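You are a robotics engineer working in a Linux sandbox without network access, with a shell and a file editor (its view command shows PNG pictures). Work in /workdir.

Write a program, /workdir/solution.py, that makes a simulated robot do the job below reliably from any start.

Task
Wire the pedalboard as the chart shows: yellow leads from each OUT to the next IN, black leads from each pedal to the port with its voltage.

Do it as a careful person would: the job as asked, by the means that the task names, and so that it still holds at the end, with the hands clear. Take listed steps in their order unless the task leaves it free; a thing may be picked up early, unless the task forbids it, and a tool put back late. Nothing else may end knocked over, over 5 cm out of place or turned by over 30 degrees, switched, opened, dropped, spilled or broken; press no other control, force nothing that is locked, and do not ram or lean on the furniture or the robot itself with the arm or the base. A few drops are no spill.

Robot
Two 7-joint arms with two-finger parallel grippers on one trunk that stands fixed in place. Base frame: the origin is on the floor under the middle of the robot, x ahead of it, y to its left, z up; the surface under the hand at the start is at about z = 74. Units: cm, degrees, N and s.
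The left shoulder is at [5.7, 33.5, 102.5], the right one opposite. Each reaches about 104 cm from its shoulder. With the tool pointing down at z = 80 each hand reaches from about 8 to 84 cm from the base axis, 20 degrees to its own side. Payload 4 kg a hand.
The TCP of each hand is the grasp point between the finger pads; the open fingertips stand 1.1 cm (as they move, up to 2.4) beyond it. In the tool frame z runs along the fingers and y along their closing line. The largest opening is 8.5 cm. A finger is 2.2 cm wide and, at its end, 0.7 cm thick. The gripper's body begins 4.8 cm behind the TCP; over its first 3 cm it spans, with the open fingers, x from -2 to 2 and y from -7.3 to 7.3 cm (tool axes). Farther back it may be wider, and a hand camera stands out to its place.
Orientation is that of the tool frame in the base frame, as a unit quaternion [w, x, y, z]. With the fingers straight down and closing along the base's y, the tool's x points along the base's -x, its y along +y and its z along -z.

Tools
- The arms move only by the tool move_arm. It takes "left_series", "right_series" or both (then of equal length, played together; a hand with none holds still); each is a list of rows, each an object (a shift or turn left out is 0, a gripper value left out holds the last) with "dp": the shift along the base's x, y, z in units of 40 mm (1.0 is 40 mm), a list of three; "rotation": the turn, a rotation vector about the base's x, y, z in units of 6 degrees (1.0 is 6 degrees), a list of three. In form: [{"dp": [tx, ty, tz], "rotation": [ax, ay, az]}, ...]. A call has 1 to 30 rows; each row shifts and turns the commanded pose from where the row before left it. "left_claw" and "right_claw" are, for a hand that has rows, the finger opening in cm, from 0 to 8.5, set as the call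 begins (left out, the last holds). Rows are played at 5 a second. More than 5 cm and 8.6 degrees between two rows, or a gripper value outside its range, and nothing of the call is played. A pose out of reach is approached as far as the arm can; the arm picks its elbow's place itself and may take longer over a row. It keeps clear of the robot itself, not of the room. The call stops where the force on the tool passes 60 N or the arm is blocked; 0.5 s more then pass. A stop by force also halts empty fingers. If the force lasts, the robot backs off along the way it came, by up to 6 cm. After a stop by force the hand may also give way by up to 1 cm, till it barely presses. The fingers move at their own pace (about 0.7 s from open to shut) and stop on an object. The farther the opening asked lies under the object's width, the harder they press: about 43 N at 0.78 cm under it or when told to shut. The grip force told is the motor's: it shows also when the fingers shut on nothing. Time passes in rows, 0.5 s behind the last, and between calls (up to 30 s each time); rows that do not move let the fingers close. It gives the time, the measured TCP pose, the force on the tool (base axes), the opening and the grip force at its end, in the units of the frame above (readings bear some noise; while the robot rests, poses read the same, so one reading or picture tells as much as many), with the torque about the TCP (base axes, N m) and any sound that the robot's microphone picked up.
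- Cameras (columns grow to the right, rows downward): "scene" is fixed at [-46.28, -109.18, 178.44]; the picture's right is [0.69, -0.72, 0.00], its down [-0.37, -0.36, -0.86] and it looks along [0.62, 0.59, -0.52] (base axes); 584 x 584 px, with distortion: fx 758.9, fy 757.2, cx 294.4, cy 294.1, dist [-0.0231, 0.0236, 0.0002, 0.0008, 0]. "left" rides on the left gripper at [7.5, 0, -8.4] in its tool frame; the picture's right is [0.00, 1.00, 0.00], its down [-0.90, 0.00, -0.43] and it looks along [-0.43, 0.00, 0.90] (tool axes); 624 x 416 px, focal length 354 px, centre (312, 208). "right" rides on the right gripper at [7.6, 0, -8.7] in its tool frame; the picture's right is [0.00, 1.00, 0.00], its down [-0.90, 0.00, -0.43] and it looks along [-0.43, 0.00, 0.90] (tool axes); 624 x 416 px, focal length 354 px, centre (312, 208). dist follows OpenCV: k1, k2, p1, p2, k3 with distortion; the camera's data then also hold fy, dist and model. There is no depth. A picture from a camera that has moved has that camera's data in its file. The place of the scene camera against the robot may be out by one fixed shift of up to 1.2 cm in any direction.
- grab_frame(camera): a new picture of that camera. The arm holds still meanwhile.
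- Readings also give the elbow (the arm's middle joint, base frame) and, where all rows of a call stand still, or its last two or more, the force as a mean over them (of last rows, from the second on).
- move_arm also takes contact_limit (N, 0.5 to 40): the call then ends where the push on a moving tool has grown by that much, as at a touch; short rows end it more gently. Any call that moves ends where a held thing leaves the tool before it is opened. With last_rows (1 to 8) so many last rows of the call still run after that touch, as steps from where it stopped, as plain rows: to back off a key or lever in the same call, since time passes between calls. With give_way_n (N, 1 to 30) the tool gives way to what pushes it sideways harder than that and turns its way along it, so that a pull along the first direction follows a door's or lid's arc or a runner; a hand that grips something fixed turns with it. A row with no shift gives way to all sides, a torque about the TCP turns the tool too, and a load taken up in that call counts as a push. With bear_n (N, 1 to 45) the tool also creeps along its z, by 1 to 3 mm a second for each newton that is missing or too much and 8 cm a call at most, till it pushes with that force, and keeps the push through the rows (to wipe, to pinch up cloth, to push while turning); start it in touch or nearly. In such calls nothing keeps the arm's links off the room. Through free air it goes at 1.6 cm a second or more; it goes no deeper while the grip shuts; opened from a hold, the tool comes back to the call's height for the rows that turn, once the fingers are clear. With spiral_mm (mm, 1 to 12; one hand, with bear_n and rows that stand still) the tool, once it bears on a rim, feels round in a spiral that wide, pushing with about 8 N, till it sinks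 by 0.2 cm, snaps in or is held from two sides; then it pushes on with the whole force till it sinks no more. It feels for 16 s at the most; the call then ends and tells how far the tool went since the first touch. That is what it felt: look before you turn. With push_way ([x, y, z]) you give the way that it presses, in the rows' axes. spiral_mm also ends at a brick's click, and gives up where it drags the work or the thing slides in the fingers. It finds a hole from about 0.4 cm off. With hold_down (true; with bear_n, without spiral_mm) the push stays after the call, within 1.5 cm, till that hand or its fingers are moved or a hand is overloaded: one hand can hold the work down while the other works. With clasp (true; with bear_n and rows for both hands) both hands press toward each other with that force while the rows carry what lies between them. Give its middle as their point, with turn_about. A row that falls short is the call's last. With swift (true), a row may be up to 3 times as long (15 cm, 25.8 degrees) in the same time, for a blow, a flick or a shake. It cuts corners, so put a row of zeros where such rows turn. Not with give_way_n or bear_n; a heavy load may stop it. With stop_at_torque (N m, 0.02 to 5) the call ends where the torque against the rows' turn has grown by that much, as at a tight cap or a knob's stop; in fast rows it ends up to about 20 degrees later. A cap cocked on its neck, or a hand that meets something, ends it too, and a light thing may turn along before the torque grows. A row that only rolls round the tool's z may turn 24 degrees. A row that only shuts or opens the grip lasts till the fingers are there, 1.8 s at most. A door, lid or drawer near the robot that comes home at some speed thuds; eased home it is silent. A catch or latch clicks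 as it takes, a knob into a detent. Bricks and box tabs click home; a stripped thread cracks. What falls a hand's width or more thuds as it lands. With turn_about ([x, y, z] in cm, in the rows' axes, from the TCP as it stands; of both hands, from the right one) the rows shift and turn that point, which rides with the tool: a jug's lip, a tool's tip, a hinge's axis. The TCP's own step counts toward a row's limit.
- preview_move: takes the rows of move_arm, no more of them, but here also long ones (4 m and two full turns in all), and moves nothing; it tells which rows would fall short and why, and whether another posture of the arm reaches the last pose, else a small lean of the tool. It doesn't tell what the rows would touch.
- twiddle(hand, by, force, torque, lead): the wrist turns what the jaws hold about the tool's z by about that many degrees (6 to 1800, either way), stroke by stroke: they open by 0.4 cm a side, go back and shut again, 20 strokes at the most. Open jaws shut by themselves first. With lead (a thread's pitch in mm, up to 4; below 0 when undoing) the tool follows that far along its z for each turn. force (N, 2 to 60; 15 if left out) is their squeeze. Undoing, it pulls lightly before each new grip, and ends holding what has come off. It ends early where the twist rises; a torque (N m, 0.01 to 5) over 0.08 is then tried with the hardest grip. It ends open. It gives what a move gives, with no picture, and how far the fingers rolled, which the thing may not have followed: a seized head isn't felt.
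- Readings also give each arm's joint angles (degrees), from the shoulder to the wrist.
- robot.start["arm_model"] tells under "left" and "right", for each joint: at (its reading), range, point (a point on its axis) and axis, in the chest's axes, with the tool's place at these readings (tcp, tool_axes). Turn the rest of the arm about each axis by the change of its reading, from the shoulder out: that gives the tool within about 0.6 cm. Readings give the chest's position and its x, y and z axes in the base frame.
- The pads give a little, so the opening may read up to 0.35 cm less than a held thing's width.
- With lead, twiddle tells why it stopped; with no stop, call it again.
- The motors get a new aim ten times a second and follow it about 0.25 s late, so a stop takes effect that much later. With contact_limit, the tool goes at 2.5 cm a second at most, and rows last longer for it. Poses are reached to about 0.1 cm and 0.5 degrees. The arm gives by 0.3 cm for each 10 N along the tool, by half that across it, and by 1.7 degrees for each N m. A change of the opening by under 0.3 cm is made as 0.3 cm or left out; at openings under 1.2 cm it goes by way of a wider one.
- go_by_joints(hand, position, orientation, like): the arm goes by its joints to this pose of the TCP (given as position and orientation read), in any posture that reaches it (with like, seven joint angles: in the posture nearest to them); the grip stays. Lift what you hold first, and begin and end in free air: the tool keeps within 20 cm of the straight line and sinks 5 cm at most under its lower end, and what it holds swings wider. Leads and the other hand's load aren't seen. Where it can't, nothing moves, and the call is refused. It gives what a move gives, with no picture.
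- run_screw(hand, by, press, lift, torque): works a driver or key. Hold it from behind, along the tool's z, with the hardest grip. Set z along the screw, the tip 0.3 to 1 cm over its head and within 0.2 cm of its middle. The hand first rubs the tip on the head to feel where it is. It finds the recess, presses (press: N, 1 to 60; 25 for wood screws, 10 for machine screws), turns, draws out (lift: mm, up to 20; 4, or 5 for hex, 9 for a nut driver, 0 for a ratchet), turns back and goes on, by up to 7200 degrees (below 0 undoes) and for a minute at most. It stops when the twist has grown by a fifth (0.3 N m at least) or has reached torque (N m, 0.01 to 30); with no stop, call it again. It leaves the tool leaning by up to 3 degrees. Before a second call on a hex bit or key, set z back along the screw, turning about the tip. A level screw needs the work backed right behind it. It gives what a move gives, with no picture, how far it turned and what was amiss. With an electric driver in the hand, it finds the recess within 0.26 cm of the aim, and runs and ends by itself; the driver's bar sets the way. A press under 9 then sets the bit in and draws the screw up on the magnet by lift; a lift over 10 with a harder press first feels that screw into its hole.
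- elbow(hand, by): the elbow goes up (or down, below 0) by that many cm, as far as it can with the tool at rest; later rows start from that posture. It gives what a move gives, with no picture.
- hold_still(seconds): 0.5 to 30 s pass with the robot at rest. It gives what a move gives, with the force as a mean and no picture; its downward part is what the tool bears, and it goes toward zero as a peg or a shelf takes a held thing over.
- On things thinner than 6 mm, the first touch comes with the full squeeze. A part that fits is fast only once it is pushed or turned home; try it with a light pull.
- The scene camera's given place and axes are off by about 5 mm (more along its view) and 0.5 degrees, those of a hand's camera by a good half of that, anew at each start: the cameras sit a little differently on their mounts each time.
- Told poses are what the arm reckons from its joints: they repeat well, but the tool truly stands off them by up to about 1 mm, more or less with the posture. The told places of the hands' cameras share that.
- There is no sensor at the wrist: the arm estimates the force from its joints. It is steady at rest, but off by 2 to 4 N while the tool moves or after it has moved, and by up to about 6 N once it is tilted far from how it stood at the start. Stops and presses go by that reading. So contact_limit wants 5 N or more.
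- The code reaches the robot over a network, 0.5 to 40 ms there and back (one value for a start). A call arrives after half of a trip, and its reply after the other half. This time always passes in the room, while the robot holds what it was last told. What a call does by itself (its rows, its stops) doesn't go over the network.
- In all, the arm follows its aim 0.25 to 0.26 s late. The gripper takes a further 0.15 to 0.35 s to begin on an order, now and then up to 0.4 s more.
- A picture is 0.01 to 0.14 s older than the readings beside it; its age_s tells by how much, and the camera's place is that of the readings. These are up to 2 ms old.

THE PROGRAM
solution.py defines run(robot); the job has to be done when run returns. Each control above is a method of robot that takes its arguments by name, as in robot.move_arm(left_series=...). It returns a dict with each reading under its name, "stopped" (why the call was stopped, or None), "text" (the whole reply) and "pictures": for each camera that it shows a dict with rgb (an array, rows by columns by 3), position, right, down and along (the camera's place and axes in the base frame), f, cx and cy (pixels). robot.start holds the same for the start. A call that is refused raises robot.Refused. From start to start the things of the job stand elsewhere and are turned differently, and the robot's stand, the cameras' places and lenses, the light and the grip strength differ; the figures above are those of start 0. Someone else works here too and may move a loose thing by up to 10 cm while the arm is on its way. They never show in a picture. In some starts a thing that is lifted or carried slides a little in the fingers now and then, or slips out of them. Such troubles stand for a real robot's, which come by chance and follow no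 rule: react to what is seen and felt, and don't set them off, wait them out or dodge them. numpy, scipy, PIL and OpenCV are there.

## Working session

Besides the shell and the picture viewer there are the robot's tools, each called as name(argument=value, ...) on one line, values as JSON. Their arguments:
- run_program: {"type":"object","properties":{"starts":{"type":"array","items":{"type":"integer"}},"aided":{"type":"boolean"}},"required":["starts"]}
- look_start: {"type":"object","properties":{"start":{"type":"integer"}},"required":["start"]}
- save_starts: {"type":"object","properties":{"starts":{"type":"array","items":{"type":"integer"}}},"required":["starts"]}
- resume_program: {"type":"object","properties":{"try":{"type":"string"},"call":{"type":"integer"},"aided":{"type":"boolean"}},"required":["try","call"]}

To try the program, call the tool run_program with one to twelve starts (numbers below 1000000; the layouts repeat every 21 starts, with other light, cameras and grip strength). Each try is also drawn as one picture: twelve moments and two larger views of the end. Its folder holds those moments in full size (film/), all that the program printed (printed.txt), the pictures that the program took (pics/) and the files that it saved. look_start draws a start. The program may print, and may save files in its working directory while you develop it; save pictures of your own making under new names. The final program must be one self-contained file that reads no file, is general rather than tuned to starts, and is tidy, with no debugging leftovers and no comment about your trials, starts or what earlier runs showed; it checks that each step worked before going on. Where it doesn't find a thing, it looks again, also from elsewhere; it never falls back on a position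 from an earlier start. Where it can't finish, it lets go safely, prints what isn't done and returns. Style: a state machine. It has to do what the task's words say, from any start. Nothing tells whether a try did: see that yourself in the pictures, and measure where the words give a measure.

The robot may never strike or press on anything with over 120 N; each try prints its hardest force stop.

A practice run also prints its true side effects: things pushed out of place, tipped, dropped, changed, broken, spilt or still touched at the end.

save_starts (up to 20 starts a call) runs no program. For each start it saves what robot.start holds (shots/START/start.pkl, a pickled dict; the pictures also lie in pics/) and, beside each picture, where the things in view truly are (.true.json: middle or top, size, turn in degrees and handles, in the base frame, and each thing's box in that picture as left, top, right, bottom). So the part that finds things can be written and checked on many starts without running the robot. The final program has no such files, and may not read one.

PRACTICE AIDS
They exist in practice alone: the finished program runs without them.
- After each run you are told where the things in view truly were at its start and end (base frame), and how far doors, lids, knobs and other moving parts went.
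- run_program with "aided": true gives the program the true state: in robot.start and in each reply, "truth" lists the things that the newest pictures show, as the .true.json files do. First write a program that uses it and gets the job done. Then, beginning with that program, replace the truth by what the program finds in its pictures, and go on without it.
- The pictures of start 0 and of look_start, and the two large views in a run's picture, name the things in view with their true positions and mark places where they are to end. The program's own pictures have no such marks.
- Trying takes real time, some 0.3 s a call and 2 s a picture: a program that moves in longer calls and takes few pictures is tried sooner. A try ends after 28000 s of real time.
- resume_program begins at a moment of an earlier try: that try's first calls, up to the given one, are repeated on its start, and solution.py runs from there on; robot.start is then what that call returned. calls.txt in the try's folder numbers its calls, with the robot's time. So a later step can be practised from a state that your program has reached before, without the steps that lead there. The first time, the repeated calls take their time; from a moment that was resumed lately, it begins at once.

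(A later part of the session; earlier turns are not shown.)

```bash
cd /workdir && cat src/f_plan.py
```

```text
# ---------------------------------------------------------------- holding and carrying

FINGERTIP, FINGER_HALF_WIDTH = 2.38, 1.1    # beyond the TCP with the fingers nearly shut; across their closing line
TABLE_GAP = 0.08                    # left under the fingertips
BITE = 0.65                         # the most that the fingertips reach past a piece's axis
SAG = 0.1                           # a lifted piece hangs so much lower in the fingers
CARRY_H, LAY_H = 6.5, 1.5
STANDOFF = 1.0                      # between a socket and the tip that is about to enter it


def hand_gap(pose, opening, points):
    """How far points are from the hand and its camera."""
    local = (points - pose.place) @ pose.axes
    x, y, z = np.abs(local[:, 0]), np.abs(local[:, 1]), local[:, 2]
    half = opening / 2
    thickness = np.interp(z, [-7.8, -6.6, -2.0, -1.4], [3.75, 2.0, 2.0, FINGER_HALF_WIDTH])
    width = np.interp(z, [-10.0, -8.4, -6.6, -2.7, -1.4, FINGERTIP],
                      [3.75, 5.0, 6.3 + 0.12 * opening, half + 3.1, half + 1.4, half + 0.8])
    outside = np.linalg.norm(np.maximum([x - thickness, y - width, z - FINGERTIP], 0.0), axis=0)
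    return np.minimum(outside, np.linalg.norm(local - CAMERA_PLACE, axis=1) - 3.2)


@dataclass(frozen=True, eq=False)
class Hold:
    """How a hand takes a piece: tilt is the hand's when the piece is level; a half turn puts the camera ahead of it."""
    hand: str
    piece: Piece
    tilt: float
    turn: float = 0.0
    roll: float = 0.0
    slide: float = 0.0              # how far the piece has slid ahead in the fingers

    @property
    def opening(self):
        return max(2 * self.piece.radius + 0.9, 1.4)

    @cached_property
    def lean(self):
        pitch = -self.piece.pitch if self.turn else self.piece.pitch
        return Pose(np.zeros(3), self.piece.yaw + self.turn, self.tilt + pitch, self.roll)

    @cached_property
    def bite(self):
        """How far the fingertips' middle can get past the piece's axis."""
        _, tilt, roll = np.abs(np.sin(np.radians(self.lean.angles)))
        lowest = FINGER_HALF_WIDTH * tilt + (self.opening / 2 + 0.75) * roll
        return min(self.piece.middle[2] - lowest - TABLE_GAP, BITE)

    @cached_property
    def pose(self):
        nip = self.piece.at(-0.15) + self.bite * replace(self.lean, tilt=0.0).axes[:, 2]
        return self.lean.shifted(nip - FINGERTIP * self.lean.axes[:, 2])

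    def backed_off(self, distance):
        return self.pose.shifted(distance * (0.2 * UP - 0.8 * self.pose.axes[:, 2]))

    def room(self, beads):
        """How far the hand keeps from each bead on its way down."""
        return np.min([hand_gap(self.backed_off(distance), self.opening, beads[:, :3])
                       for distance in (0.0, 2.0, 4.0)], axis=0) - beads[:, 3]

    def riding(self, point, pose):
        """Where a point of the piece is with the hand at a pose."""
        offset = point + self.slide * self.piece.axis - SAG * UP - self.pose.place
        return pose.place + pose.axes @ (offset @ self.pose.axes)

    def held(self, pose):
        """The piece with the hand at a pose."""
        axis = self.riding(self.piece.at(1.0), pose) - self.riding(self.piece.middle, pose)
        return replace(self.piece, middle=self.riding(self.piece.middle, pose), yaw=bearing(axis),
                       pitch=math.degrees(math.asin(axis[2])))

    def placing(self, point, place, lean):
        """The hand's pose, turned like lean, that has a point of the piece at a place."""
        return lean.shifted(place - self.riding(point, lean))

    def carrying(self, middle, yaw):
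        """The hand's pose that has the piece level at a place."""
        return self.placing(self.piece.middle, middle, Pose(np.zeros(3), yaw + self.turn, self.tilt))


@dataclass(frozen=True, eq=False)
class Move:
    """A piece taken and carried through stations (place, yaw): into a socket, or to be laid down at the last."""
    hold: Hold
    stations: list
    socket: Socket = None

    def holding(self, **changes):
        return replace(self, hold=replace(self.hold, **changes))

    def looks(self, arms):
        """Two poses from which the hand sees the piece, the first from the side."""
        pose = self.hold.pose
        side = np.sign((arms.shoulder(self.hold.hand) - pose.place) @ pose.axes[:, 1]) * pose.axes[:, 1]
        return [self.hold.backed_off(13.0).shifted(7.0 * side), self.hold.backed_off(7.0)]

    def route(self):
        """The hand's poses from the lift on."""
        lift = self.hold.pose.shifted(max(CARRY_H - self.hold.piece.middle[2], 0.0) * UP)
        return [lift] * (not self.hold.piece.socket) + [self.hold.carrying(*station) for station in self.stations]

    def plugged(self, depth):
        """The hand's pose with the plug's tip so deep in the socket."""
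        return self.hold.carrying(self.socket.mouth + (depth - self.hold.piece.kind.tip - BODY / 2) * INWARD, 0.0)

    def laid_down(self):
        return self.hold.carrying(lifted(self.stations[-1][0], LAY_H), self.stations[-1][1])


def trail(lead, tail, *places):
    """Where a lead's far end comes to lie when its other end is drawn straight from place to place."""
    length = max(gap(*(plug.middle for plug in lead.plugs)), lead.kind.cable_length + 3.0)
    for start, goal in zip(places, places[1:]):
        for share in np.linspace(0.1, 1.0, 10):
            way = lifted(start + share * (goal - start) - tail, 0.0)
            tail = tail + np.maximum(gap(way, 0.0) - length, 0.0)[..., None] * unit(way)
    return tail


# ---------------------------------------------------------------- planning

@dataclass(frozen=True)
class Link:
    """Two sockets that one lead is to join."""
    kind: Kind
    left: Socket
    right: Socket

    def __str__(self):
        return f"{self.kind.name} lead between {self.left} and {self.right}"

    @property
    def sockets(self):
        return {self.left, self.right}

    @property
    def middle(self):
        return (self.left.v + self.right.v) / 2

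    @property
    def span(self):
        return self.left.v - self.right.v

    @property
    def half_width(self):
        """Of the part of the table that its loop will cover."""
        return max(self.span / 2 + 1.5, 5.5)

    @property
    def depth(self):
        return BODY + RELIEF + min(2 * self.kind.cable_length / math.pi - self.span / 2, 13.0) + 1.5

    def covers(self, points):
        """Whether its loop would come to lie over any of some points."""
        return bool(((points[..., 0] > -self.depth) & (np.abs(points[..., 1] - self.middle) < self.half_width)).any())


def list_links(sockets, chain):
    """The links in working order: the widest patch link, then from left to right, so that no loop traps a lead."""
    ends = [(PATCH, sockets[a, "OUT"], sockets[b, "IN"]) for a, b in zip(chain, chain[1:])]
    ends += [(POWER, sockets[pedal, "power"], sockets[SUPPLY, sockets[pedal, "power"].label]) for pedal in PEDALS]
    links = [Link(kind, *sorted(pair, key=lambda socket: -socket.v)) for kind, *pair in ends]
    first = max(links, key=lambda link: link.span * (link.kind is PATCH))
    return sorted(links, key=lambda link: (link is not first, -link.middle))


SEAT_TILTS = {12.0: 0.0, 20.0: 1.5, 6.0: 2.0, 28.0: 6.0}        # with their costs: a leaning hand has a shallow bite
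RELAY_LEANS = ([(tilt, 0.0) for tilt in (0.0, 12.0, -12.0, 24.0, -24.0, -34.0, -44.0)]
               + [(0.0, roll) for roll in (10.0, -10.0, 17.0, -17.0)])
MOST_ROLL = {PATCH: 17.0, POWER: 10.0}      # with more, the upper finger misses the plug
RELAY_COST = 10.0                   # of a move that seats nothing
DRAG_COST, UNPLUG_COST = 10.0, 40.0
UNDER_COST = 3.0                    # for each cm that a lead is left in the way of a loop
TIDY_LIMIT = 65.0                   # no more is spent on getting it out of the way
BRINK, RESCUE_LIMIT = 1.8, 100.0    # a plug so near to the table's edge is fetched back, at this cost at most
MIRED = 8.0                         # a plug whose place costs more than this is better dragged out
MOST_PUSH = 5.0                     # a lead that is pushed farther along itself bows out
NEAR_END = 9.0                      # a plug follows a piece of cable that is held so near to it
NO_BEAD = np.array([99.0, 0.0, 0.0, 0.0])
BEST_LANE = {PATCH: -9.0, POWER: -14.0}     # a stiff lead swings outward when its plug is turned to a socket


def is_arched(beads):
    """Which beads are cable that stands out high from the sockets, so that fingertips can get under it."""
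    return (beads[:, 2] > 2.6) & (beads[:, 0] < -7.0)


class Planner:
    """Proposes moves for the leads as they were last seen; costs are in rough units of trouble."""

    def __init__(self, arms, board, leads, made, setbacks):
        self.arms, self.board, self.leads, self.made, self.setbacks = arms, board, leads, made, setbacks
        self.arches = np.vstack([NO_BEAD, *(lead.beads[is_arched(lead.beads)] for lead in leads if len(lead.sockets) == 2)])

    def moves(self, links, tidy):
        """Moves that bring on the first of the open links, best first; with tidy, other leads make way first."""
        link, shares = links[0], self.share_out(links)
        begun = link in shares and shares[link].sockets
        for kind in (POWER, PATCH) if tidy else ():
            options = []
            for later, lead in shares.items():
                if later is not link and lead.kind is kind and not lead.sockets:
                    shift, limit = self.way_out(lead, links[:links.index(later)])
                    if shift < -20.0 or (shift and link.covers(lead.beads) and (begun or shift < 0)):
                        options += [(cost, move) for cost, move in self.parkings(lead, np.sign(shift), limit)
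                                    if cost < TIDY_LIMIT + UNDER_COST * abs(shift)]
                        options += [(cost, move) for cost, move in self.uncoverings(lead, link) if cost < TIDY_LIMIT]
            yield from self.ranked(options, 5)
        if link in shares:
            lead = shares[link]
            plug, socket, side = self.next_plug(lead, link)
            yield from self.ranked([*self.seatings(lead, plug, socket, side), *self.stagings(lead, plug, socket, side),
                                    *self.clearings(lead, plug), *self.drags(lead, plug)], 20)

    def ranked(self, options, count):
        """The cheapest few moves that keep clear of the boxes and within reach."""
        moves = (move for cost, move in sorted(options, key=lambda option: option[0]) if cost < np.inf)
        return itertools.islice(filter(self.is_clear, moves), count)

    def path(self, move):
        end = move.plugged(move.hold.piece.kind.tip) if move.socket else move.laid_down()
        return [*move.looks(self.arms), move.hold.pose, *move.route(), end]

    def is_clear(self, move, path=None, margin=0.3):
        path = path or self.path(move)
        poses = (a.toward(b, share) for a, b in zip(path, path[1:]) for share in (0.0, 0.25, 0.5, 0.75, 1.0))
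        return all(self.arms.within_reach(move.hold.hand, pose)
                   and hand_gap(pose, move.hold.opening, self.board.skin).min() > margin for pose in poses)

    def share_out(self, links):
        """Which lead is to make each link: the one that is in it, else so that the leads move least."""
        shares = {link: lead for link in links for lead in self.leads if lead.sockets & link.sockets}

        def effort(link, lead):
            order = links.index(link)
            shift, _ = self.way_out(lead, links[:order])
            distance = link.middle - lead.course[:, 1].mean()
            head = lead.outer_plug(shift or distance).middle
            cramped = self.cramping(head) + max(2.0 - gap(self.others(lead, seated=[False])[:, :3], head).min(), 0.0)
            return abs(shift) + RELAY_COST * bool(shift) + 0.005 * distance ** 2 + (6.0 - order) * cramped

        for kind in KINDS:
            free = [lead for lead in self.leads if lead.kind is kind and not lead.sockets]
            wanting = [link for link in links if link.kind is kind and link not in shares][:len(free)]
            shares.update(zip(wanting, min(itertools.permutations(free, len(wanting)),
                                           key=lambda order: sum(map(effort, wanting, order)))))
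        return shares

    def way_out(self, lead, links):
        """How far left a lead must go to be out from under the loops of some links, and past which v."""
        if not any(link.covers(lead.beads) for link in links):
            return 0.0, None
        left = max(link.middle + link.half_width for link in links)
        right = min(link.middle - link.half_width for link in links)
        length, along = gap(*(plug.tip for plug in lead.plugs)), lead.beads[:, 1]
        ways = [(left - along.min(), left)] * bool(left + length < self.board.left + 1.0)
        ways += [(right - along.max(), right)] * bool(right - length > self.board.right - 1.0)
        return min(ways, key=lambda way: abs(way[0]), default=(0.0, None))

    def next_plug(self, lead, link):
        """The plug to seat next, its socket and the side that this is on; a first plug pulls its lead along."""
        sockets = {1.0: link.left, -1.0: link.right}
        if lead.sockets:
            side = 1.0 if link.right in lead.sockets else -1.0
            return next(plug for plug in lead.plugs if not plug.socket), sockets[side], side
        side = math.copysign(1.0, link.middle - lead.course[:, 1].mean())
        head, tail = lead.outer_plug(side).middle, lead.outer_plug(-side).middle
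        if gap(tail, sockets[side].mouth) < lead.kind.cable_length + 6.0 and self.mire(lead, tail) > max(self.mire(lead, head), MIRED):
            side = -side
        return lead.outer_plug(side), sockets[side], side

    def others(self, lead, seated=(False, True)):
        """The beads of the other leads, or of just the loose or the seated ones."""
        return np.vstack([NO_BEAD, *(own.beads for own in self.leads if own is not lead and bool(own.sockets) in seated)])

    def sidestep(self, hold):
        """How far in front of a hold the fingers come down, to push back a loop that stands over it."""
        if not hold.piece.socket:
            for step in (0.0, 1.5, 2.5, 3.5):
                if hold.room(self.arches + step * np.append(INWARD, 0.0)).min() > 0.9:
                    return step
        return 0.0

    def trouble(self, hold, lead, socket=None):
        """The cost of a hold: endless if it can't be taken, high if other cables are in the fingers' way."""
        if (not self.arms.within_reach(hold.hand, hold.pose) or self.board.margin(hold.piece.middle) < 0.8
                or hand_gap(hold.pose, hold.opening, self.board.skin).min() < 0.4):
            return np.inf
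        beads, step = self.others(lead), self.sidestep(hold)
        if not isinstance(hold.piece, Plug) and gap(beads[:, :3], hold.piece.middle).min() < 0.6:
            return np.inf
< truncated lines 295-310 >
... plug.middle) < 7.0) for plug in lead.plugs if not plug.match)
        failed = sum(5.0 * (gap(places, move.hold.piece.middle) < 3.0) for move in self.setbacks)
        inside = ((loops[:, 2] > 1.5) & (loops[:, 0] < places[..., :1]) & (np.abs(loops[:, 1] - places[..., 1:2]) < 0.5)).any(-1)
        return 10.0 * (np.maximum(lack.max(-1), 0.0) + inside) + unseen + failed

    def cramping(self, places):
        """How much room a hand lacks between the boxes and plugs that lie at places."""
        to_boxes = np.minimum(self.board.clearance(lifted(places, 6.5)), self.board.clearance(lifted(places, 14.0)) - 1.5)
        return np.maximum(6.5 - to_boxes, 0.0)

    def crowding(self, lead, heads, tails):
        """The cost of laying a lead straight from each head to each tail."""
        beads, shares = self.others(lead), np.linspace(-0.05, 1.05, 23)
        points = heads[:, None] + shares[:, None] * (tails - heads)[:, None]
        room, nearest = cKDTree(beads[:, :2]).query(points[..., :2])
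        weight = np.interp(shares, [0.05, 0.1, 0.9, 0.95], [4.0, 0.3, 0.3, 2.0])
        weight = np.where(beads[nearest, 3] > 0.5, 1.0 + 1.5 * weight, weight)
        cost = (weight * np.maximum(1.0 - room / 3.5, 0.0) ** 2).sum(1)
        for ends, weight in ((heads, 2.0), (tails, 1.0)):
            cost += weight * (self.cramping(ends) + 2.0 * np.maximum(4.0 - self.board.margin(ends), 0.0))
        return cost

    def sweeping(self, lead, start, tail, heads, tails):
        """The cost of shoving other loose leads aside when a lead swings from one line to others."""
        beads, sides = self.others(lead, seated=[False]), []
        for a, b in ((start[None], tail[None]), (heads, tails)):
            share = (beads[:, 1] - a[:, 1:2]) / (b[:, 1:2] - a[:, 1:2] + 1e-6)
            sides.append(np.sign(beads[:, 0] - a[:, :1] - share * (b[:, :1] - a[:, :1])) * (np.abs(share - 0.5) < 0.5))
        return 0.15 * (sides[0] * sides[1] < 0).sum(1)

    def lanes(self):
        return np.arange(self.board.front + 3.0, -6.0, 1.5)

    def strain(self, hand, tilt, socket):
        """The cost of working at a socket with a hand at a tilt; the arm needs reach to spare for rocking a plug."""
        slack = self.arms.slack(hand, socket.mouth + 2.0 * (UP - INWARD), heading(0.0, tilt - 90.0))
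        return SEAT_TILTS[tilt] + np.interp(slack, [1.5, 2.5, 4.5], [20.0, 3.0, 0.0])

    def in_socket(self, socket, pull_out):
        """Ways to push a plug home that is part way in, or else to pull it out and lay it down."""
        for plug in (plug for lead in self.leads for plug in lead.plugs if plug.socket == socket):
            for hand, tilt in itertools.product(HANDS, SEAT_TILTS):
                hold, cost = Hold(hand, plug, tilt), self.strain(hand, tilt, socket)
                if self.arms.within_reach(hand, hold.pose):
                    further, move = self.withdrawal(hold, socket) if pull_out else (0.0, Move(hold, [], socket))
                    yield cost + 0.2 * further, move

    def withdrawal(self, hold, socket):
        """The cost and the move of taking a held plug back from a socket, to a good place for another try."""
        lead, plug = min(((lead, plug) for lead in self.leads for plug in lead.plugs if lead.kind is hold.piece.kind),
                         key=lambda pair: gap(pair[1].middle, hold.piece.middle))
        stations = self.approach(lead.kind, socket)[::-1]
        start, far = stations[-1][0], lead.far_plug(plug)
        if not far.socket:
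            far = replace(far, middle=trail(lead, far.middle, plug.middle, start))
        options = [(200.0, Move(hold, stations + [(start - 6.0 * INWARD, 0.0)]))]
        for side in [math.copysign(1.0, socket.v - far.middle[1])] if far.socket else (1.0, -1.0):
            spots, run, yaws, _, costs = self.spots(lead, start, far, side)
            costs = costs + np.minimum(self.staging_cost(lead, socket, side, spots, yaws), RELAY_COST)
            costs[self.arms.slack(hold.hand, lifted(spots, 3.0), heading(yaws, hold.tilt - 90.0)) < 2.5] = np.inf
            options += [(costs[best], Move(hold, stations + [(spots[best] - run[best], yaws[best]), (spots[best], yaws[best])]))
                        for best in np.argsort(costs)[:20]]
        return next(((cost, move) for cost, move in sorted(options, key=lambda option: option[0])
                     if self.is_clear(move, [*move.route()[-3:], move.laid_down()])), options[0])

    @staticmethod
    def approach(kind, socket):
        """The last stations before a socket."""
        ready = socket.mouth - (BODY / 2 + kind.tip + STANDOFF) * INWARD
        return [(lifted(ready, CARRY_H), 0.0), (ready, 0.0)]

    def seatings(self, lead, plug, socket, side):
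        """Ways to carry a plug straight into its socket."""
        if not plug.match:
            return
        start, yaw = lifted(plug.middle, CARRY_H), wrap(plug.yaw, 90.0 * side)
        way, approach, routes = side * (socket.v - start[1]), self.approach(lead.kind, socket), []
        if lead.sockets or way < 8.0:
            routes.append((0.0, [(np.array([-9.5, (start[1] + socket.v) / 2, CARRY_H]), yaw / 2)] + approach))
        else:
            for lane in self.lanes():
                stations = [(np.array([lane, v, CARRY_H]), 90.0 * side)
                            for v in (start[1] + side * min(way - 7.0, 10.0), socket.v - side * 7.0)] + approach
                tail = trail(lead, lead.far_plug(plug).middle, start, *(place for place, _ in stations[:3]))
                head = np.array([-12.0, socket.v, 0.0])
                hemmed = max(4.0 - gap(self.others(lead)[:, :3], tail).min(), 0.0)
                routes.append((0.3 * self.crowding(lead, head[None], tail[None])[0] + 2.0 * hemmed
                               + 0.2 * abs(lane - BEST_LANE[lead.kind]), stations))
        least = min(cost for cost, _ in routes)
        for hand, tilt in itertools.product(HANDS, SEAT_TILTS):
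            hold = Hold(hand, replace(plug, yaw=yaw), tilt)
            trouble = self.trouble(hold, lead, socket) + self.strain(hand, tilt, socket)
            for cost, stations in routes:
                yield trouble + min(cost - least, 5.0), Move(hold, stations, socket)

    def staging_cost(self, lead, socket, side, spots, yaws):
        """How ill plugs that lie at spots are placed for one hand to take them and seat them."""
        reached = np.zeros(len(spots), bool)
        for hand, tilt in itertools.product(HANDS, list(SEAT_TILTS)[:2]):
            if self.strain(hand, tilt, socket) < 4.0:
                reached |= self.arms.slack(hand, lifted(spots, 2.5), heading(yaws, tilt - 90.0)) > 4.0
        past = side * (spots[:, 1] - socket.v)
        return ~reached * (10.0 + 0.5 * np.abs(past)) + 0.5 * np.maximum(past, 0.0) * (not lead.sockets)

    def stagings(self, lead, plug, socket, side):
        """Ways to lay a plug where one hand can take it and seat it."""
        return self.relays(lead, plug, side, lambda spots, yaws, _: self.staging_cost(lead, socket, side, spots, yaws))

    def parkings(self, lead, side, limit):
        """Ways to pull a lead by its outer end to one side, till all of it is past a v, or first to free that end."""
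        def shortfall(spots, _, tails):
            under = side * (limit - tails[:, 1]) + BODY / 2 + lead.kind.tip + 1.5
            off_lane = np.abs(tails[:, 0] - BEST_LANE[lead.kind]) + np.abs(spots[:, 0] - BEST_LANE[lead.kind])
            helps = (side * (tails[:, 1] - tail.middle[1]) > 3.0) | (self.cramping(spots) < self.cramping(head.middle) - 1.0)
            return np.where(helps, UNDER_COST * np.maximum(under, 0.0) + 0.2 * off_lane, np.inf)

        head, tail = lead.outer_plug(side), lead.outer_plug(-side)
        return self.relays(lead, head, side, shortfall)

    def uncoverings(self, lead, link):
        """Ways to lay a plug that a link's loop would hide in front of that loop; parking its lead is better."""
        for side in (1.0, -1.0):
            if link.covers(lead.outer_plug(side).middle):
                yield from self.relays(lead, lead.outer_plug(side), side,
                                       lambda spots, *_: np.where(spots[:, 0] < -link.depth - 1.5, 35.0, np.inf))

    def clearings(self, lead, plug):
        """Ways to shift the loose leads that lie against a plug, or against the one that it can be dragged by."""
        for loose, end, side in itertools.product(self.leads, lead.plugs, (1.0, -1.0)):
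            if loose is not lead and not (loose.sockets or end.socket) and gap(loose.beads[:, :3], end.middle).min() < 3.0:
                yield from ((cost + (RELAY_COST + DRAG_COST) * (end is not plug), move)
                            for cost, move in self.partings(loose, side, end.middle))

    def partings(self, lead, side, place):
        """Ways to move a lead away from a place by its outer end; a limp lead's other end follows only a pull."""
        def shortfall(spots, _, tails):
            room = gap(spots[:, None] + np.linspace(-0.1, 1.1, 25)[:, None] * (tails - spots)[:, None], place).min(1)
            follows = lead.kind is PATCH or gap(head.middle, place) < 1.5 * NEAR_END or gap(tails, tail.middle) > 3.0
            return np.where(follows & (room > gap(lead.beads[:, :3], place).min() + 1.0),
                            4.0 * np.maximum(4.5 - room, 0.0) + 0.3 * gap(spots, head.middle), np.inf)

        head, tail = lead.outer_plug(side), lead.outer_plug(-side)
        return self.relays(lead, head, side, shortfall)

    def rescues(self):
        """Ways to pull a loose lead back that could slide over the table's edge, by its other end."""
        for lead in self.leads:
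            outer, inner = sorted(lead.plugs, key=lambda plug: self.board.margin(plug.middle))
            if not lead.sockets and self.board.margin(outer.middle) < BRINK:
                ways = self.relays(lead, inner, math.copysign(1.0, inner.middle[1] - outer.middle[1]),
                                   lambda spots, _, tails: np.where(self.board.margin(tails) > BRINK + 2.0, 0.0, np.inf))
                yield from ((cost, move) for cost, move in ways if cost < RESCUE_LIMIT)

    def drags(self, lead, plug):
        """Ways to drag a plug that is hard to get at by its lead's other plug, which may have to leave its socket."""
        def shortfall(spots, _, tails):
            neck = tails + NEAR_END * unit(lifted(spots - tails, 0.0))
            return np.where(gap(tails, plug.middle) > 2.5, DRAG_COST + 4.0 * self.cramping(neck), np.inf)

        far = lead.far_plug(plug)
        if far.socket:
            return [(UNPLUG_COST + cost, move) for cost, move in self.in_socket(far.socket, pull_out=True)]
        return self.relays(lead, far, math.copysign(1.0, far.middle[1] - plug.middle[1]), shortfall)

    def spots(self, lead, start, far, side):
        """Places to lay a plug that is at start: each with the last straight run to it, its yaw, tail and cost."""
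        along = np.arange(self.board.right + 3.0, self.board.left - 2.0, 1.5)
        spots = np.stack(np.meshgrid(self.lanes(), along, CARRY_H), -1).reshape(-1, 3)
        shifts = spots - start
        run = np.maximum(np.abs(shifts[:, 1:2]) - 12.0, 0.0) * np.sign(shifts[:, 1:2]) * LEFTWARD
        if far.socket:
            tails = np.tile([-10.0, far.socket.v + 3.0 * side, 0.0], (len(spots), 1))
            slack = lead.kind.cable_length - gap(spots, tails)
            costs = np.where((slack > 4.5) & (slack < 14.0), 0.5 * slack - 2.0, np.inf)
        else:
            turning = trail(lead, far.middle, start, spots - run)
            tails, push = trail(lead, turning, spots - run, spots), gap(start, far.middle) - gap(spots, far.middle)
            costs = (np.where(push < MOST_PUSH, 0.6 * np.maximum(push, 0.0), np.inf) + self.mire(lead, tails)
                     + self.sweeping(lead, start, far.middle, spots - run, turning))
        yaws = wrap(bearing(spots - tails), 90.0 * side)
        costs = costs + self.crowding(lead, spots, tails) + 1.5 * self.mire(lead, spots) + 0.05 * gap(spots, start)
        return spots, run, yaws, tails, np.where(np.abs(yaws - 90.0 * side) < 60.0, costs, np.inf)

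    def relays(self, lead, plug, side, shortfall):
        """Ways to lay a plug down elsewhere, held by itself or its cable; shortfall rates the places."""
        start = lifted(plug.middle, CARRY_H)
        spots, run, yaws, tails, costs = self.spots(lead, start, lead.far_plug(plug), side)
        costs = costs + RELAY_COST + shortfall(spots, yaws, tails)
        for piece, behind in lead.pieces(plug):
            flipped = behind > 0 and isinstance(piece, Plug)
            piece = replace(piece, yaw=wrap(piece.yaw, 90.0 * side * (-1 if flipped else 1)))
            if behind < NEAR_END:
                facing, places = yaws, spots - behind * heading(yaws)
                follows = not behind or lead.kind is PATCH or (places - piece.middle) @ piece.axis < 0.6 * MOST_PUSH
            elif lead.kind is POWER or lead.sockets:        # only a stiff, loose lead shifts as a whole
                continue
            else:
                facing, places = np.full(len(spots), piece.yaw), piece.middle + lifted(spots - start, CARRY_H - piece.middle[2])
                follows = (gap(spots, start) < 9.0) & (np.abs((spots - start) @ piece.axis) < MOST_PUSH)
            safe = np.minimum(self.board.margin(places), self.board.margin(spots)) > (4.5 if behind else 0.0)
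            rated = np.where(follows & safe & (gap(places, piece.middle) > 3.0), costs + self.staleness(piece, places), np.inf)
            most_roll = MOST_ROLL[lead.kind] * isinstance(piece, Plug)
            for hand, half_turn, (tilt, roll) in itertools.product(HANDS, (0.0, 180.0), RELAY_LEANS):
                hold = Hold(hand, piece, tilt, -math.copysign(half_turn, piece.yaw), roll)
                trouble = self.trouble(hold, lead) if abs(roll) <= most_roll and rated.min() < np.inf else np.inf
                if trouble < np.inf:
                    reached = self.arms.slack(hand, lifted(places, 3.0), heading(facing + hold.turn, tilt - 90.0)) > 2.5
                    best = np.where(reached, rated, np.inf).argmin()
                    stations = [(places[best] - run[best], facing[best]), (places[best], facing[best])]
                    awkward = (0.06 * abs(tilt) + 0.025 * roll ** 2) * (1 + bool(behind)) + bool(half_turn) + 0.5 * behind
                    yield (rated[best] if reached[best] else np.inf) + trouble + awkward, Move(hold, stations)

    def staleness(self, piece, places):
        """The cost of laying a piece where the last few moves laid one, or of taking up again what they laid down."""
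        laid = [move.stations[-1][0] for move in self.made[-8:] if not move.socket and move.hold.piece.kind is piece.kind]
        again = sum(gap(piece.middle, place) < NEAR_END for place in laid)
        return 6.0 * (sum(gap(places, place) < 4.5 for place in laid) + max(again - 1, 0))
```

```bash
cd /workdir && cat src/g_job.py
```

```text
# ---------------------------------------------------------------- the job

class State(Enum):
    POSTURE = auto()
    FIND_BOARD = auto()
    READ_SOCKETS = auto()
    READ_CHART = auto()
    SURVEY = auto()
    PLAN = auto()
    LOOK = auto()
    GRASP = auto()
    CARRY = auto()
    AIM = auto()
    ENTER = auto()
    FEEL = auto()
    SEAT = auto()
    WITHDRAW = auto()
    LAY_DOWN = auto()
    LET_GO = auto()
    UNHOOK = auto()
    INSPECT = auto()
    FINISH = auto()
    DONE = auto()


SOCKET_VIEWS = ((18, 0, 25, 32, 0), (21, -35, 25, 25, 0), (13, 0, 35, 24, 0), (14, 35, 25, 25, 0), (19, 0, 5, 28, 0),
                (16, 0, 0, 28, -18))        # how far to the hand's side, then as viewpoint takes them
MOVE_BUDGET = 70
TIDY_BUDGET = 9                     # moves for one link after which other leads are left where they lie
SNAG_BUDGET = 8
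SNAG_FORCE = 14.0                   # a move with or near a cable ends at this pull
HOME_STRETCH = 1.4                  # over this last part of its way a socket holds a plug straight
HOME_WITHIN = 0.4
HOME_FORCE = 22.0
ENTERED, STAYS_IN = 0.5, 1.1        # depths at which a tip is surely past the rim, and carries its plug


class Job:
    """The state machine: each state is a method that does one step, checks it and names the next state."""

    def __init__(self, robot):
        self.arms = Arms(robot)
        self.sockets = self.board = self.move = self.planner = None
        self.links = []
        self.plugged = {}           # for each socket with a plug in it, how far that is short of home
        self.doubtful = set()       # sockets to look at closely
        self.all_checked = False
        self.made = []              # all moves that were begun
        self.setbacks = []          # those that failed
        self.pulled = []            # sockets whose plug was taken out again
        self.tried = []             # for each round of planning, the link that it served
        self.snags = []             # the hand of each snag
        self.last_down = {}         # for each hand, its last pose among the cables

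    def run(self):
        state = State.POSTURE
        while state is not State.DONE:
            state = self.step(state)

    def step(self, state):
        try:
            return getattr(self, state.name.lower())()
        except Snagged as snag:
            self.snags.append(snag.hand)
            return State.UNHOOK

    @property
    def open_links(self):
        return [link for link in self.links if any(self.plugged.get(socket) != 0.0 for socket in link.sockets)]

    def kind_in(self, socket):
        return next(link.kind for link in self.links if socket in link.sockets)

    def plug_in(self, socket):
        return Plug.seated(self.kind_in(socket), socket, self.plugged[socket])

    def pictures_from(self, choices):
        """A picture by each hand from the first of its poses that it reaches."""
        paths = {}
        for hand, poses in choices.items():
            for pose in poses:
                if self.arms.within_reach(hand, pose):
                    paths[hand] = [pose]
                    break
        if paths and not self.arms.move(paths):
            for hand, path in paths.items():
                self.arms.move({hand: path})
        return [self.arms.picture(hand) for hand in paths]

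    def set_back(self, state=State.LET_GO):
        self.setbacks.append(self.made[-1])
        return state

    # ------------------------------------------------------------ getting to know the board

    def posture(self):
        for hand in HANDS:
            self.arms.take_work_posture(hand)
        return State.FIND_BOARD

    def find_board(self):
        pictures = []
        for yaw in (0.0, 35.0, -30.0, 70.0):
            pictures += self.pictures_from({hand: [Pose(np.array([42.0, SIDE[hand] * 24.0, 38.0]), SIDE[hand] * yaw, 22.0)]
                                            for hand in HANDS})
            frame = rough_board(pictures)
            if frame:
                self.arms.frames = {hand: Frame(frame.origin + ROUGH_TABLE_Z * UP, frame.yaw) for hand in HANDS}
                return State.READ_SOCKETS
        return State.FINISH

    def read_sockets(self):
        """Look at the boxes' fronts from several sides, which also calibrates the cameras."""
        pictures = []
        for shift in (0.0, -6.0, 6.0):
            for v, yaw, tilt, distance, below in SOCKET_VIEWS:
                pictures += self.pictures_from({hand: [
                    viewpoint(np.array([0.0, SIDE[hand] * v + 2.0 + shift, SOCKET_H]), yaw, tilt + more / 2, distance + more, below)
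                    for more in (0, 4, 8, 12)] for hand in HANDS})
            calibrate(self.arms, pictures)
            self.sockets = name_sockets(calibrate(self.arms, pictures))
            if self.sockets:
                self.board = Board(self.sockets)
                return State.READ_CHART
        return State.FINISH

    def read_chart(self):
        for aside, distance in ((12.0, 48.0), (4.0, 55.0), (20.0, 44.0)):
            for picture in self.pictures_from({hand: [
                    viewpoint(np.array([25.0, self.board.middle + SIDE[hand] * aside, 12.0]), -SIDE[hand] * 10.0, 34.0,
                              distance + more, below=9.0) for more in (0, 10)] for hand in HANDS}):
                chain = chart_row(picture)
                if chain and chain[-1] == AMP:
                    self.links = list_links(self.sockets, chain)
                    return State.SURVEY
        return State.FINISH

    # ------------------------------------------------------------ seeing and deciding

    def survey(self):
        """Trace all leads from above, and from other places too while one is unclear."""
        pictures, views = [], []
        for shift in (0.0, 9.0, -12.0):
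            new = self.pictures_from({hand: [Pose(np.array([u, self.board.middle + v + shift, 41.0]), 0.0, tilt)
                                             for u, tilt in ((-25.0, 8.0), (-30.0, 12.0), (-36.0, 17.0), (-43.0, 22.0))]
                                      for hand, v in (("left", 19.0), ("right", -27.0))})
            pictures += new
            if not self.board.edges_known and not self.board.find_edges(pictures):
                continue
            views += [TopView(picture, self.board, (self.board.front / 2 + 4.0, picture.eye[1]),
                              (5.0 - self.board.front / 2, 47.0)) for picture in new]
            seated = [self.plug_in(socket) for socket in self.plugged]
            leads = [lead for kind in KINDS for lead in find_leads(
                views, kind, [plug for plug in seated if plug.kind is kind], [link.sockets for link in self.links])]
            self.planner = Planner(self.arms, self.board, leads, self.made, self.setbacks)
            if self.is_as_expected(leads):
                break
        return State.PLAN if views else State.FINISH

    def is_as_expected(self, leads):
        """Whether all leads were seen whole, and seated just where they were put."""
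        expected = [link.sockets & set(self.plugged) for link in self.links]
        return (len(leads) == len(self.links) and all(plug.match for lead in leads for plug in lead.plugs)
                and all(sockets in [lead.sockets for lead in leads] for sockets in expected))

    def crossed_links(self):
        """Links whose sockets were seen to hold plugs of two different leads."""
        whole = [lead for lead in self.planner.leads if all(plug.match for plug in lead.plugs)]
        return [link for link in self.links if sum(bool(lead.sockets & link.sockets) for lead in whole) == 2]

    def proposals(self):
        """Moves, the most urgent first: keep leads on the table, put right what is in the sockets, make the open links."""
        yield from self.planner.ranked(self.planner.rescues(), 6)
        for socket, short in self.plugged.items():
            if short:
                stuck = sum(move.hold.piece.socket == socket for move in self.setbacks) > 1 + 2 * self.pulled.count(socket)
                yield from self.planner.ranked(self.planner.in_socket(socket, pull_out=stuck), 6)
        for link in self.crossed_links():
            socket = [socket for socket in self.plugged if socket in link.sockets][-1]
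            if self.pulled.count(socket) < 2:
                yield from self.planner.ranked(self.planner.in_socket(socket, pull_out=True), 6)
        links = self.open_links
        for first, link in enumerate(links):
            yield from self.planner.moves(links[first:], tidy=self.tried.count(link) <= TIDY_BUDGET)

    def plan(self):
        """Take the first proposal that the arms can follow; when there is none, check every socket once more."""
        self.tried.append(next(iter(self.open_links), None))
        if len(self.tried) > MOVE_BUDGET:
            return State.FINISH
        for move in self.proposals():
            hand, idle = move.hold.hand, other(move.hold.hand)
            if self.arms.prepare({hand: self.planner.path(move), idle: [self.arms.rest(idle)]}):
                self.move, self.all_checked = move, False
                self.made.append(move)
                return State.LOOK
        if self.all_checked:
            return State.FINISH
        self.doubtful, self.all_checked = {socket for link in self.links for socket in link.sockets}, True
        return State.INSPECT

    # ------------------------------------------------------------ one move

    def look(self):
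        """Measure a loose piece from two places; it may have been moved meanwhile."""
        hand, piece = self.move.hold.hand, self.move.hold.piece
        alongs = np.arange(-2.4, 2.5, 0.3) if isinstance(piece, Plug) else [0.0]
        views, sightings = [], []
        for index in range(2):
            paths = {hand: [self.move.holding(piece=piece).looks(self.arms)[index]], other(hand): [self.arms.rest(other(hand))]}
            if not self.arms.move(paths, **{hand + "_claw": self.move.hold.opening}):
                return self.set_back()
            if not piece.socket:
                views.append(TopView(self.arms.picture(hand), self.board, piece.middle, (9.0, 9.0), cell=0.06))
                piece = views[-1].search(piece, alongs, np.arange(-3.0, 3.1, 0.2), range(-24, 25, 8))
                sightings.append(piece)
                if piece.match < 0.65:
                    return self.set_back()
        if views:
            piece = fit_piece(triangulate(views, sightings), views)
            if piece.middle[2] < piece.radius + 0.45 and piece.pitch > -8.0:
                piece = fit_piece(piece, views[1:], lying=True)
        for share in (0.0, 0.5, 1.0):
            move = self.move.holding(piece=piece, tilt=self.move.hold.tilt - share * piece.pitch * (-1 if self.move.hold.turn else 1))
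            if piece.match > 0.7 and self.planner.is_clear(move, margin=0.05):
                self.move = move
                return State.GRASP
        return self.set_back()

    def grasp(self):
        """Lower the open fingers round the piece, feeling for the table, and shut them."""
        hold, arms = self.move.hold, self.arms
        arms.sounds.clear()
        if hold.piece.socket:
            self.doubtful.add(hold.piece.socket)
        over, aside = hold.pose.shifted(1.6 * UP), -self.planner.sidestep(hold) * INWARD
        if not self.follow([hold.backed_off(3.5).shifted(aside), *[over.shifted(aside)] * bool(aside.any()), over]):
            return self.set_back()
        on_table = hold.bite < BITE
        aim = hold.pose.shifted(-0.45 * on_table * UP)
        stopped = not arms.play({hold.hand: arms.rows(hold.hand, [aim], pace=0.2)}, contact_limit=6.0)
        height = arms.pose(hold.hand).place[2]
        if height > hold.pose.place[2] + 0.25:
            return self.set_back()
        if on_table:
            arms.nudge(hold.hand, (TABLE_GAP + (0.0 if stopped else height - aim.place[2])) * UP)
        arms.grip(hold.hand, 0.0)
        return State.CARRY if self.is_held() else self.set_back()

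    def is_held(self):
        width = 2 * self.move.hold.piece.radius
        return max(width - 0.3, 0.04) < self.arms.opening(self.move.hold.hand) < width + 0.2

    def follow(self, path):
        """Take the working hand along a path; False if something held it back."""
        return self.arms.move({self.move.hold.hand: path}, pace=2.5, contact_limit=SNAG_FORCE)

    def carry(self):
        hold = self.move.hold
        if hold.piece.socket and self.move.socket:
            return State.SEAT
        if hold.piece.socket:
            self.pulled.append(hold.piece.socket)
            if not self.back_out(hold.piece.socket):
                return self.set_back()
        arrived = self.follow(self.move.route())
        if not self.is_held():
            return self.set_back()
        if arrived:
            return State.AIM if self.move.socket else State.LAY_DOWN
        here = hold.held(self.arms.pose(hold.hand))
        place = here.middle + min(gap(hold.piece.middle, here.middle), 4.0) * unit(lifted(hold.piece.middle - here.middle, 0.0))
        self.move = Move(hold, [(place + min(-9.0 - place[0], 0.0) * INWARD, wrap(here.yaw, hold.piece.yaw))])
        self.follow(self.move.route()[-1:])
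        return self.set_back(State.LAY_DOWN)

    def aim(self):
        """See where the plug sits in the fingers now, and bring its tip before the socket's mouth."""
        hold, arms = self.move.hold, self.arms
        self.move = self.move.holding(slide=slide_of(hold.held(arms.pose(hold.hand)), arms.picture(hold.hand)))
        self.doubtful.add(self.move.socket)
        arrived = arms.move({hold.hand: [self.move.plugged(-0.6)]}, pace=0.6)
        return State.ENTER if arrived and self.is_held() else State.WITHDRAW

    def tip(self):
        """Where the held plug's tip is; its u is its depth in the socket."""
        return self.move.hold.riding(self.move.hold.piece.tip, self.arms.pose(self.move.hold.hand))

    def push(self, depth, force):
        """Push the plug to a depth against a force at most, and ease off again."""
        arms, hand = self.arms, self.move.hold.hand
        way, start = depth + ARM_GIVE * force - self.tip()[0], arms.pose(hand).place[0]
        if way > 0.0 and arms.nudge(hand, way * INWARD, math.ceil(way / 0.25), contact_limit=force):
            arms.nudge(hand, (arms.pose(hand).place[0] - start - way) * INWARD)

    def rock(self, sway, force):
        """Rock the plug about its tip while pushing, which frees one that is wedged."""
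        hold, tip, pose = self.move.hold, self.tip(), self.arms.pose(self.move.hold.hand)
        leans = [replace(pose, yaw=pose.yaw + 1.5 * aside, tilt=pose.tilt + sway * up)
                 for aside, up in ((0, -1), (1, -0.5), (1, 0.5), (0, 1), (-1, 0.5), (-1, -0.5), (0, -1), (0, 0))]
        self.arms.press(hold.hand, force, [hold.placing(hold.piece.tip, tip, lean) for lean in leans])

    def back_out(self, socket):
        """Draw the held plug straight back from a socket; False if it stays in."""
        for _ in range(3):
            way = self.tip()[0] + STANDOFF
            if way < 0.4:
                self.plugged.pop(socket, None)
                return True
            self.arms.nudge(self.move.hold.hand, -way * INWARD, math.ceil(way / 0.4), contact_limit=30.0)
        return False

    def enter(self):
        """Push the tip into the socket's mouth; a power plug's is so short that only the snap tells it is in."""
        if self.move.hold.piece.kind is PATCH:
            self.push(ENTERED + 0.4, 10.0)
            return State.SEAT if self.tip()[0] > ENTERED else State.FEEL
        self.push(POWER.tip, HOME_FORCE)
        if self.arms.heard("snap"):
            return self.seated()
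        return State.FEEL if sum(move.socket == self.move.socket for move in self.setbacks) > 2 else State.WITHDRAW

    def feel(self):
        """Feel round for the mouth with a tip that has met the rim."""
        self.arms.press(self.move.hold.hand, 9.0, spiral_mm=4.5)
        return State.SEAT if self.is_held() and ("sank" in self.arms.stop or self.tip()[0] > ENTERED) else State.WITHDRAW

    def seat(self):
        """Push until the plug snaps home; a long tip gently where it could wedge, and rocking it where it sticks."""
        socket, kind = self.move.socket, self.move.hold.piece.kind
        straight = kind.tip - HOME_STRETCH
        for sway in (0.0, 2.5, 4.5, 6.5) if kind is PATCH else (0.0,):
            if sway:
                self.rock(*((sway, 11.0) if self.tip()[0] < straight else (2.5, 18.0)))
            if self.tip()[0] < straight:
                self.push(straight, 14.0)
            if self.tip()[0] > straight - 0.1:
                self.push(kind.tip, HOME_FORCE)
            if self.arms.heard("snap"):
                return self.seated()
            if not self.is_held():
                break
        if kind is POWER or self.tip()[0] < STAYS_IN:
            return State.WITHDRAW
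        self.plugged[socket] = float(np.clip(kind.tip - self.tip()[0], HOME_WITHIN, kind.tip))
        return self.set_back()

    def seated(self):
        self.plugged[self.move.socket] = 0.0
        return State.LET_GO

    def withdraw(self):
        """Take a plug that did not go in back to a free place on the table."""
        self.arms.ease_off(self.move.hold.hand)
        if not (self.back_out(self.move.socket) and self.is_held()):
            return self.set_back()
        _, self.move = self.planner.withdrawal(self.move.hold, self.move.socket)
        self.follow(self.move.route()[1:])
        return self.set_back(State.LAY_DOWN)

    def lay_down(self):
        hold = self.move.hold
        pose = self.arms.pose(hold.hand)
        self.follow([pose.shifted((LAY_H - hold.held(pose).middle[2]) * UP)])
        return State.LET_GO

    def let_go(self):
        hold, arms = self.move.hold, self.arms
        arms.ease_off(hold.hand)
        if arms.opening(hold.hand) < hold.opening - 0.3:
            arms.grip(hold.hand, hold.opening - 0.1)
        pose = self.last_down[hold.hand] = arms.pose(hold.hand)
        self.follow([pose.shifted(3.0 * UP - 0.4 * INWARD), pose.shifted(13.0 * UP - 3.0 * INWARD)])
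        if arms.stop:
            raise Snagged(hold.hand)
        if arms.heard("pop"):
            self.doubtful.update(self.plugged)
        return State.INSPECT if self.doubtful else State.SURVEY

    def unhook(self):
        """Free a hand that has caught a cable: give the cable slack, open wide and leave it to one side."""
        hand = self.snags[-1]
        if hand not in self.last_down or len(self.snags) > SNAG_BUDGET:
            return State.FINISH
        (u, v, _), yaw = self.last_down[hand].place, self.last_down[hand].yaw
        low = Pose(np.array([min(u, -10.0), v, 8.0]), yaw)
        way = heading(wrap(2.0 * yaw) / 2.0) * (-5.0 if len(self.snags) % 2 else 3.0)
        self.doubtful.update(self.plugged)
        self.arms.move({hand: [low]}, pace=2.0, contact_limit=25.0)
        self.arms.grip(hand, 7.0)
        self.arms.move({hand: [low.shifted(way), low.shifted(way).at_height(28.0)]}, contact_limit=SNAG_FORCE)
        if self.arms.stop:
            raise Snagged(hand)
        return self.set_back(State.INSPECT if self.doubtful else State.SURVEY)

    def inspect(self):
        """Look closely at a doubtful socket: is it empty, or how far is its plug in?"""
        socket = max(self.doubtful, key=lambda socket: socket.v)
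        self.doubtful.remove(socket)
        hand = min(HANDS, key=lambda hand: self.planner.strain(hand, 20.0, socket)
                   + 0.02 * np.linalg.norm(self.arms.pose(hand).place - socket.mouth))
        snapped, shorts, hole = self.plugged.pop(socket, None) == 0.0, [], False
        for aside in (0.0, 6.0, -6.0):
            poses = [viewpoint(socket.mouth - 1.5 * INWARD, 0.0, tilt, 24.0, below=10.0).shifted(aside * LEFTWARD)
                     for tilt in (12.0, 20.0, 28.0, 36.0)]
            pose = next((pose for pose in poses if self.arms.within_reach(hand, pose)), poses[-1])
            self.arms.move({hand: [pose], other(hand): [self.arms.rest(other(hand))]})
            picture = self.arms.picture(hand)
            hole |= any(abs(sighting.v - socket.v) < 0.4 for sighting in sight_sockets(picture))
            match, short = plug_in(TopView(picture, self.board, socket.mouth - 4.0 * INWARD, (7.0, 9.0), cell=0.06),
                                   self.kind_in(socket), socket)
            shorts += [short] * bool(match > 0.85)
            if len(shorts) > (hole or not snapped) or (hole and not shorts and match < 0.6):
                break
        if len(shorts) > hole:          # two views tell a plug that is part way in from one that lies under the socket
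            short = float(np.mean(shorts))
            self.plugged[socket] = 0.0 if snapped and short < HOME_WITHIN else max(short, 0.2)
        elif snapped and not hole:
            self.plugged[socket] = 0.0
        return State.INSPECT if self.doubtful else State.SURVEY

    def finish(self):
        if len(self.snags) <= SNAG_BUDGET:
            self.arms.move({hand: [self.arms.rest(hand)] for hand in HANDS})
        if not self.links:
            print("Not done: the board, its sockets or the chart could not be read; nothing was wired.")
        for link in self.open_links:
            print(f"Not done: {link}.")
        for link in self.crossed_links() if self.planner else []:
            print(f"Not done: {link}; these sockets hold different leads.")
        return State.DONE


def run(robot):
    Job(robot).run()
```

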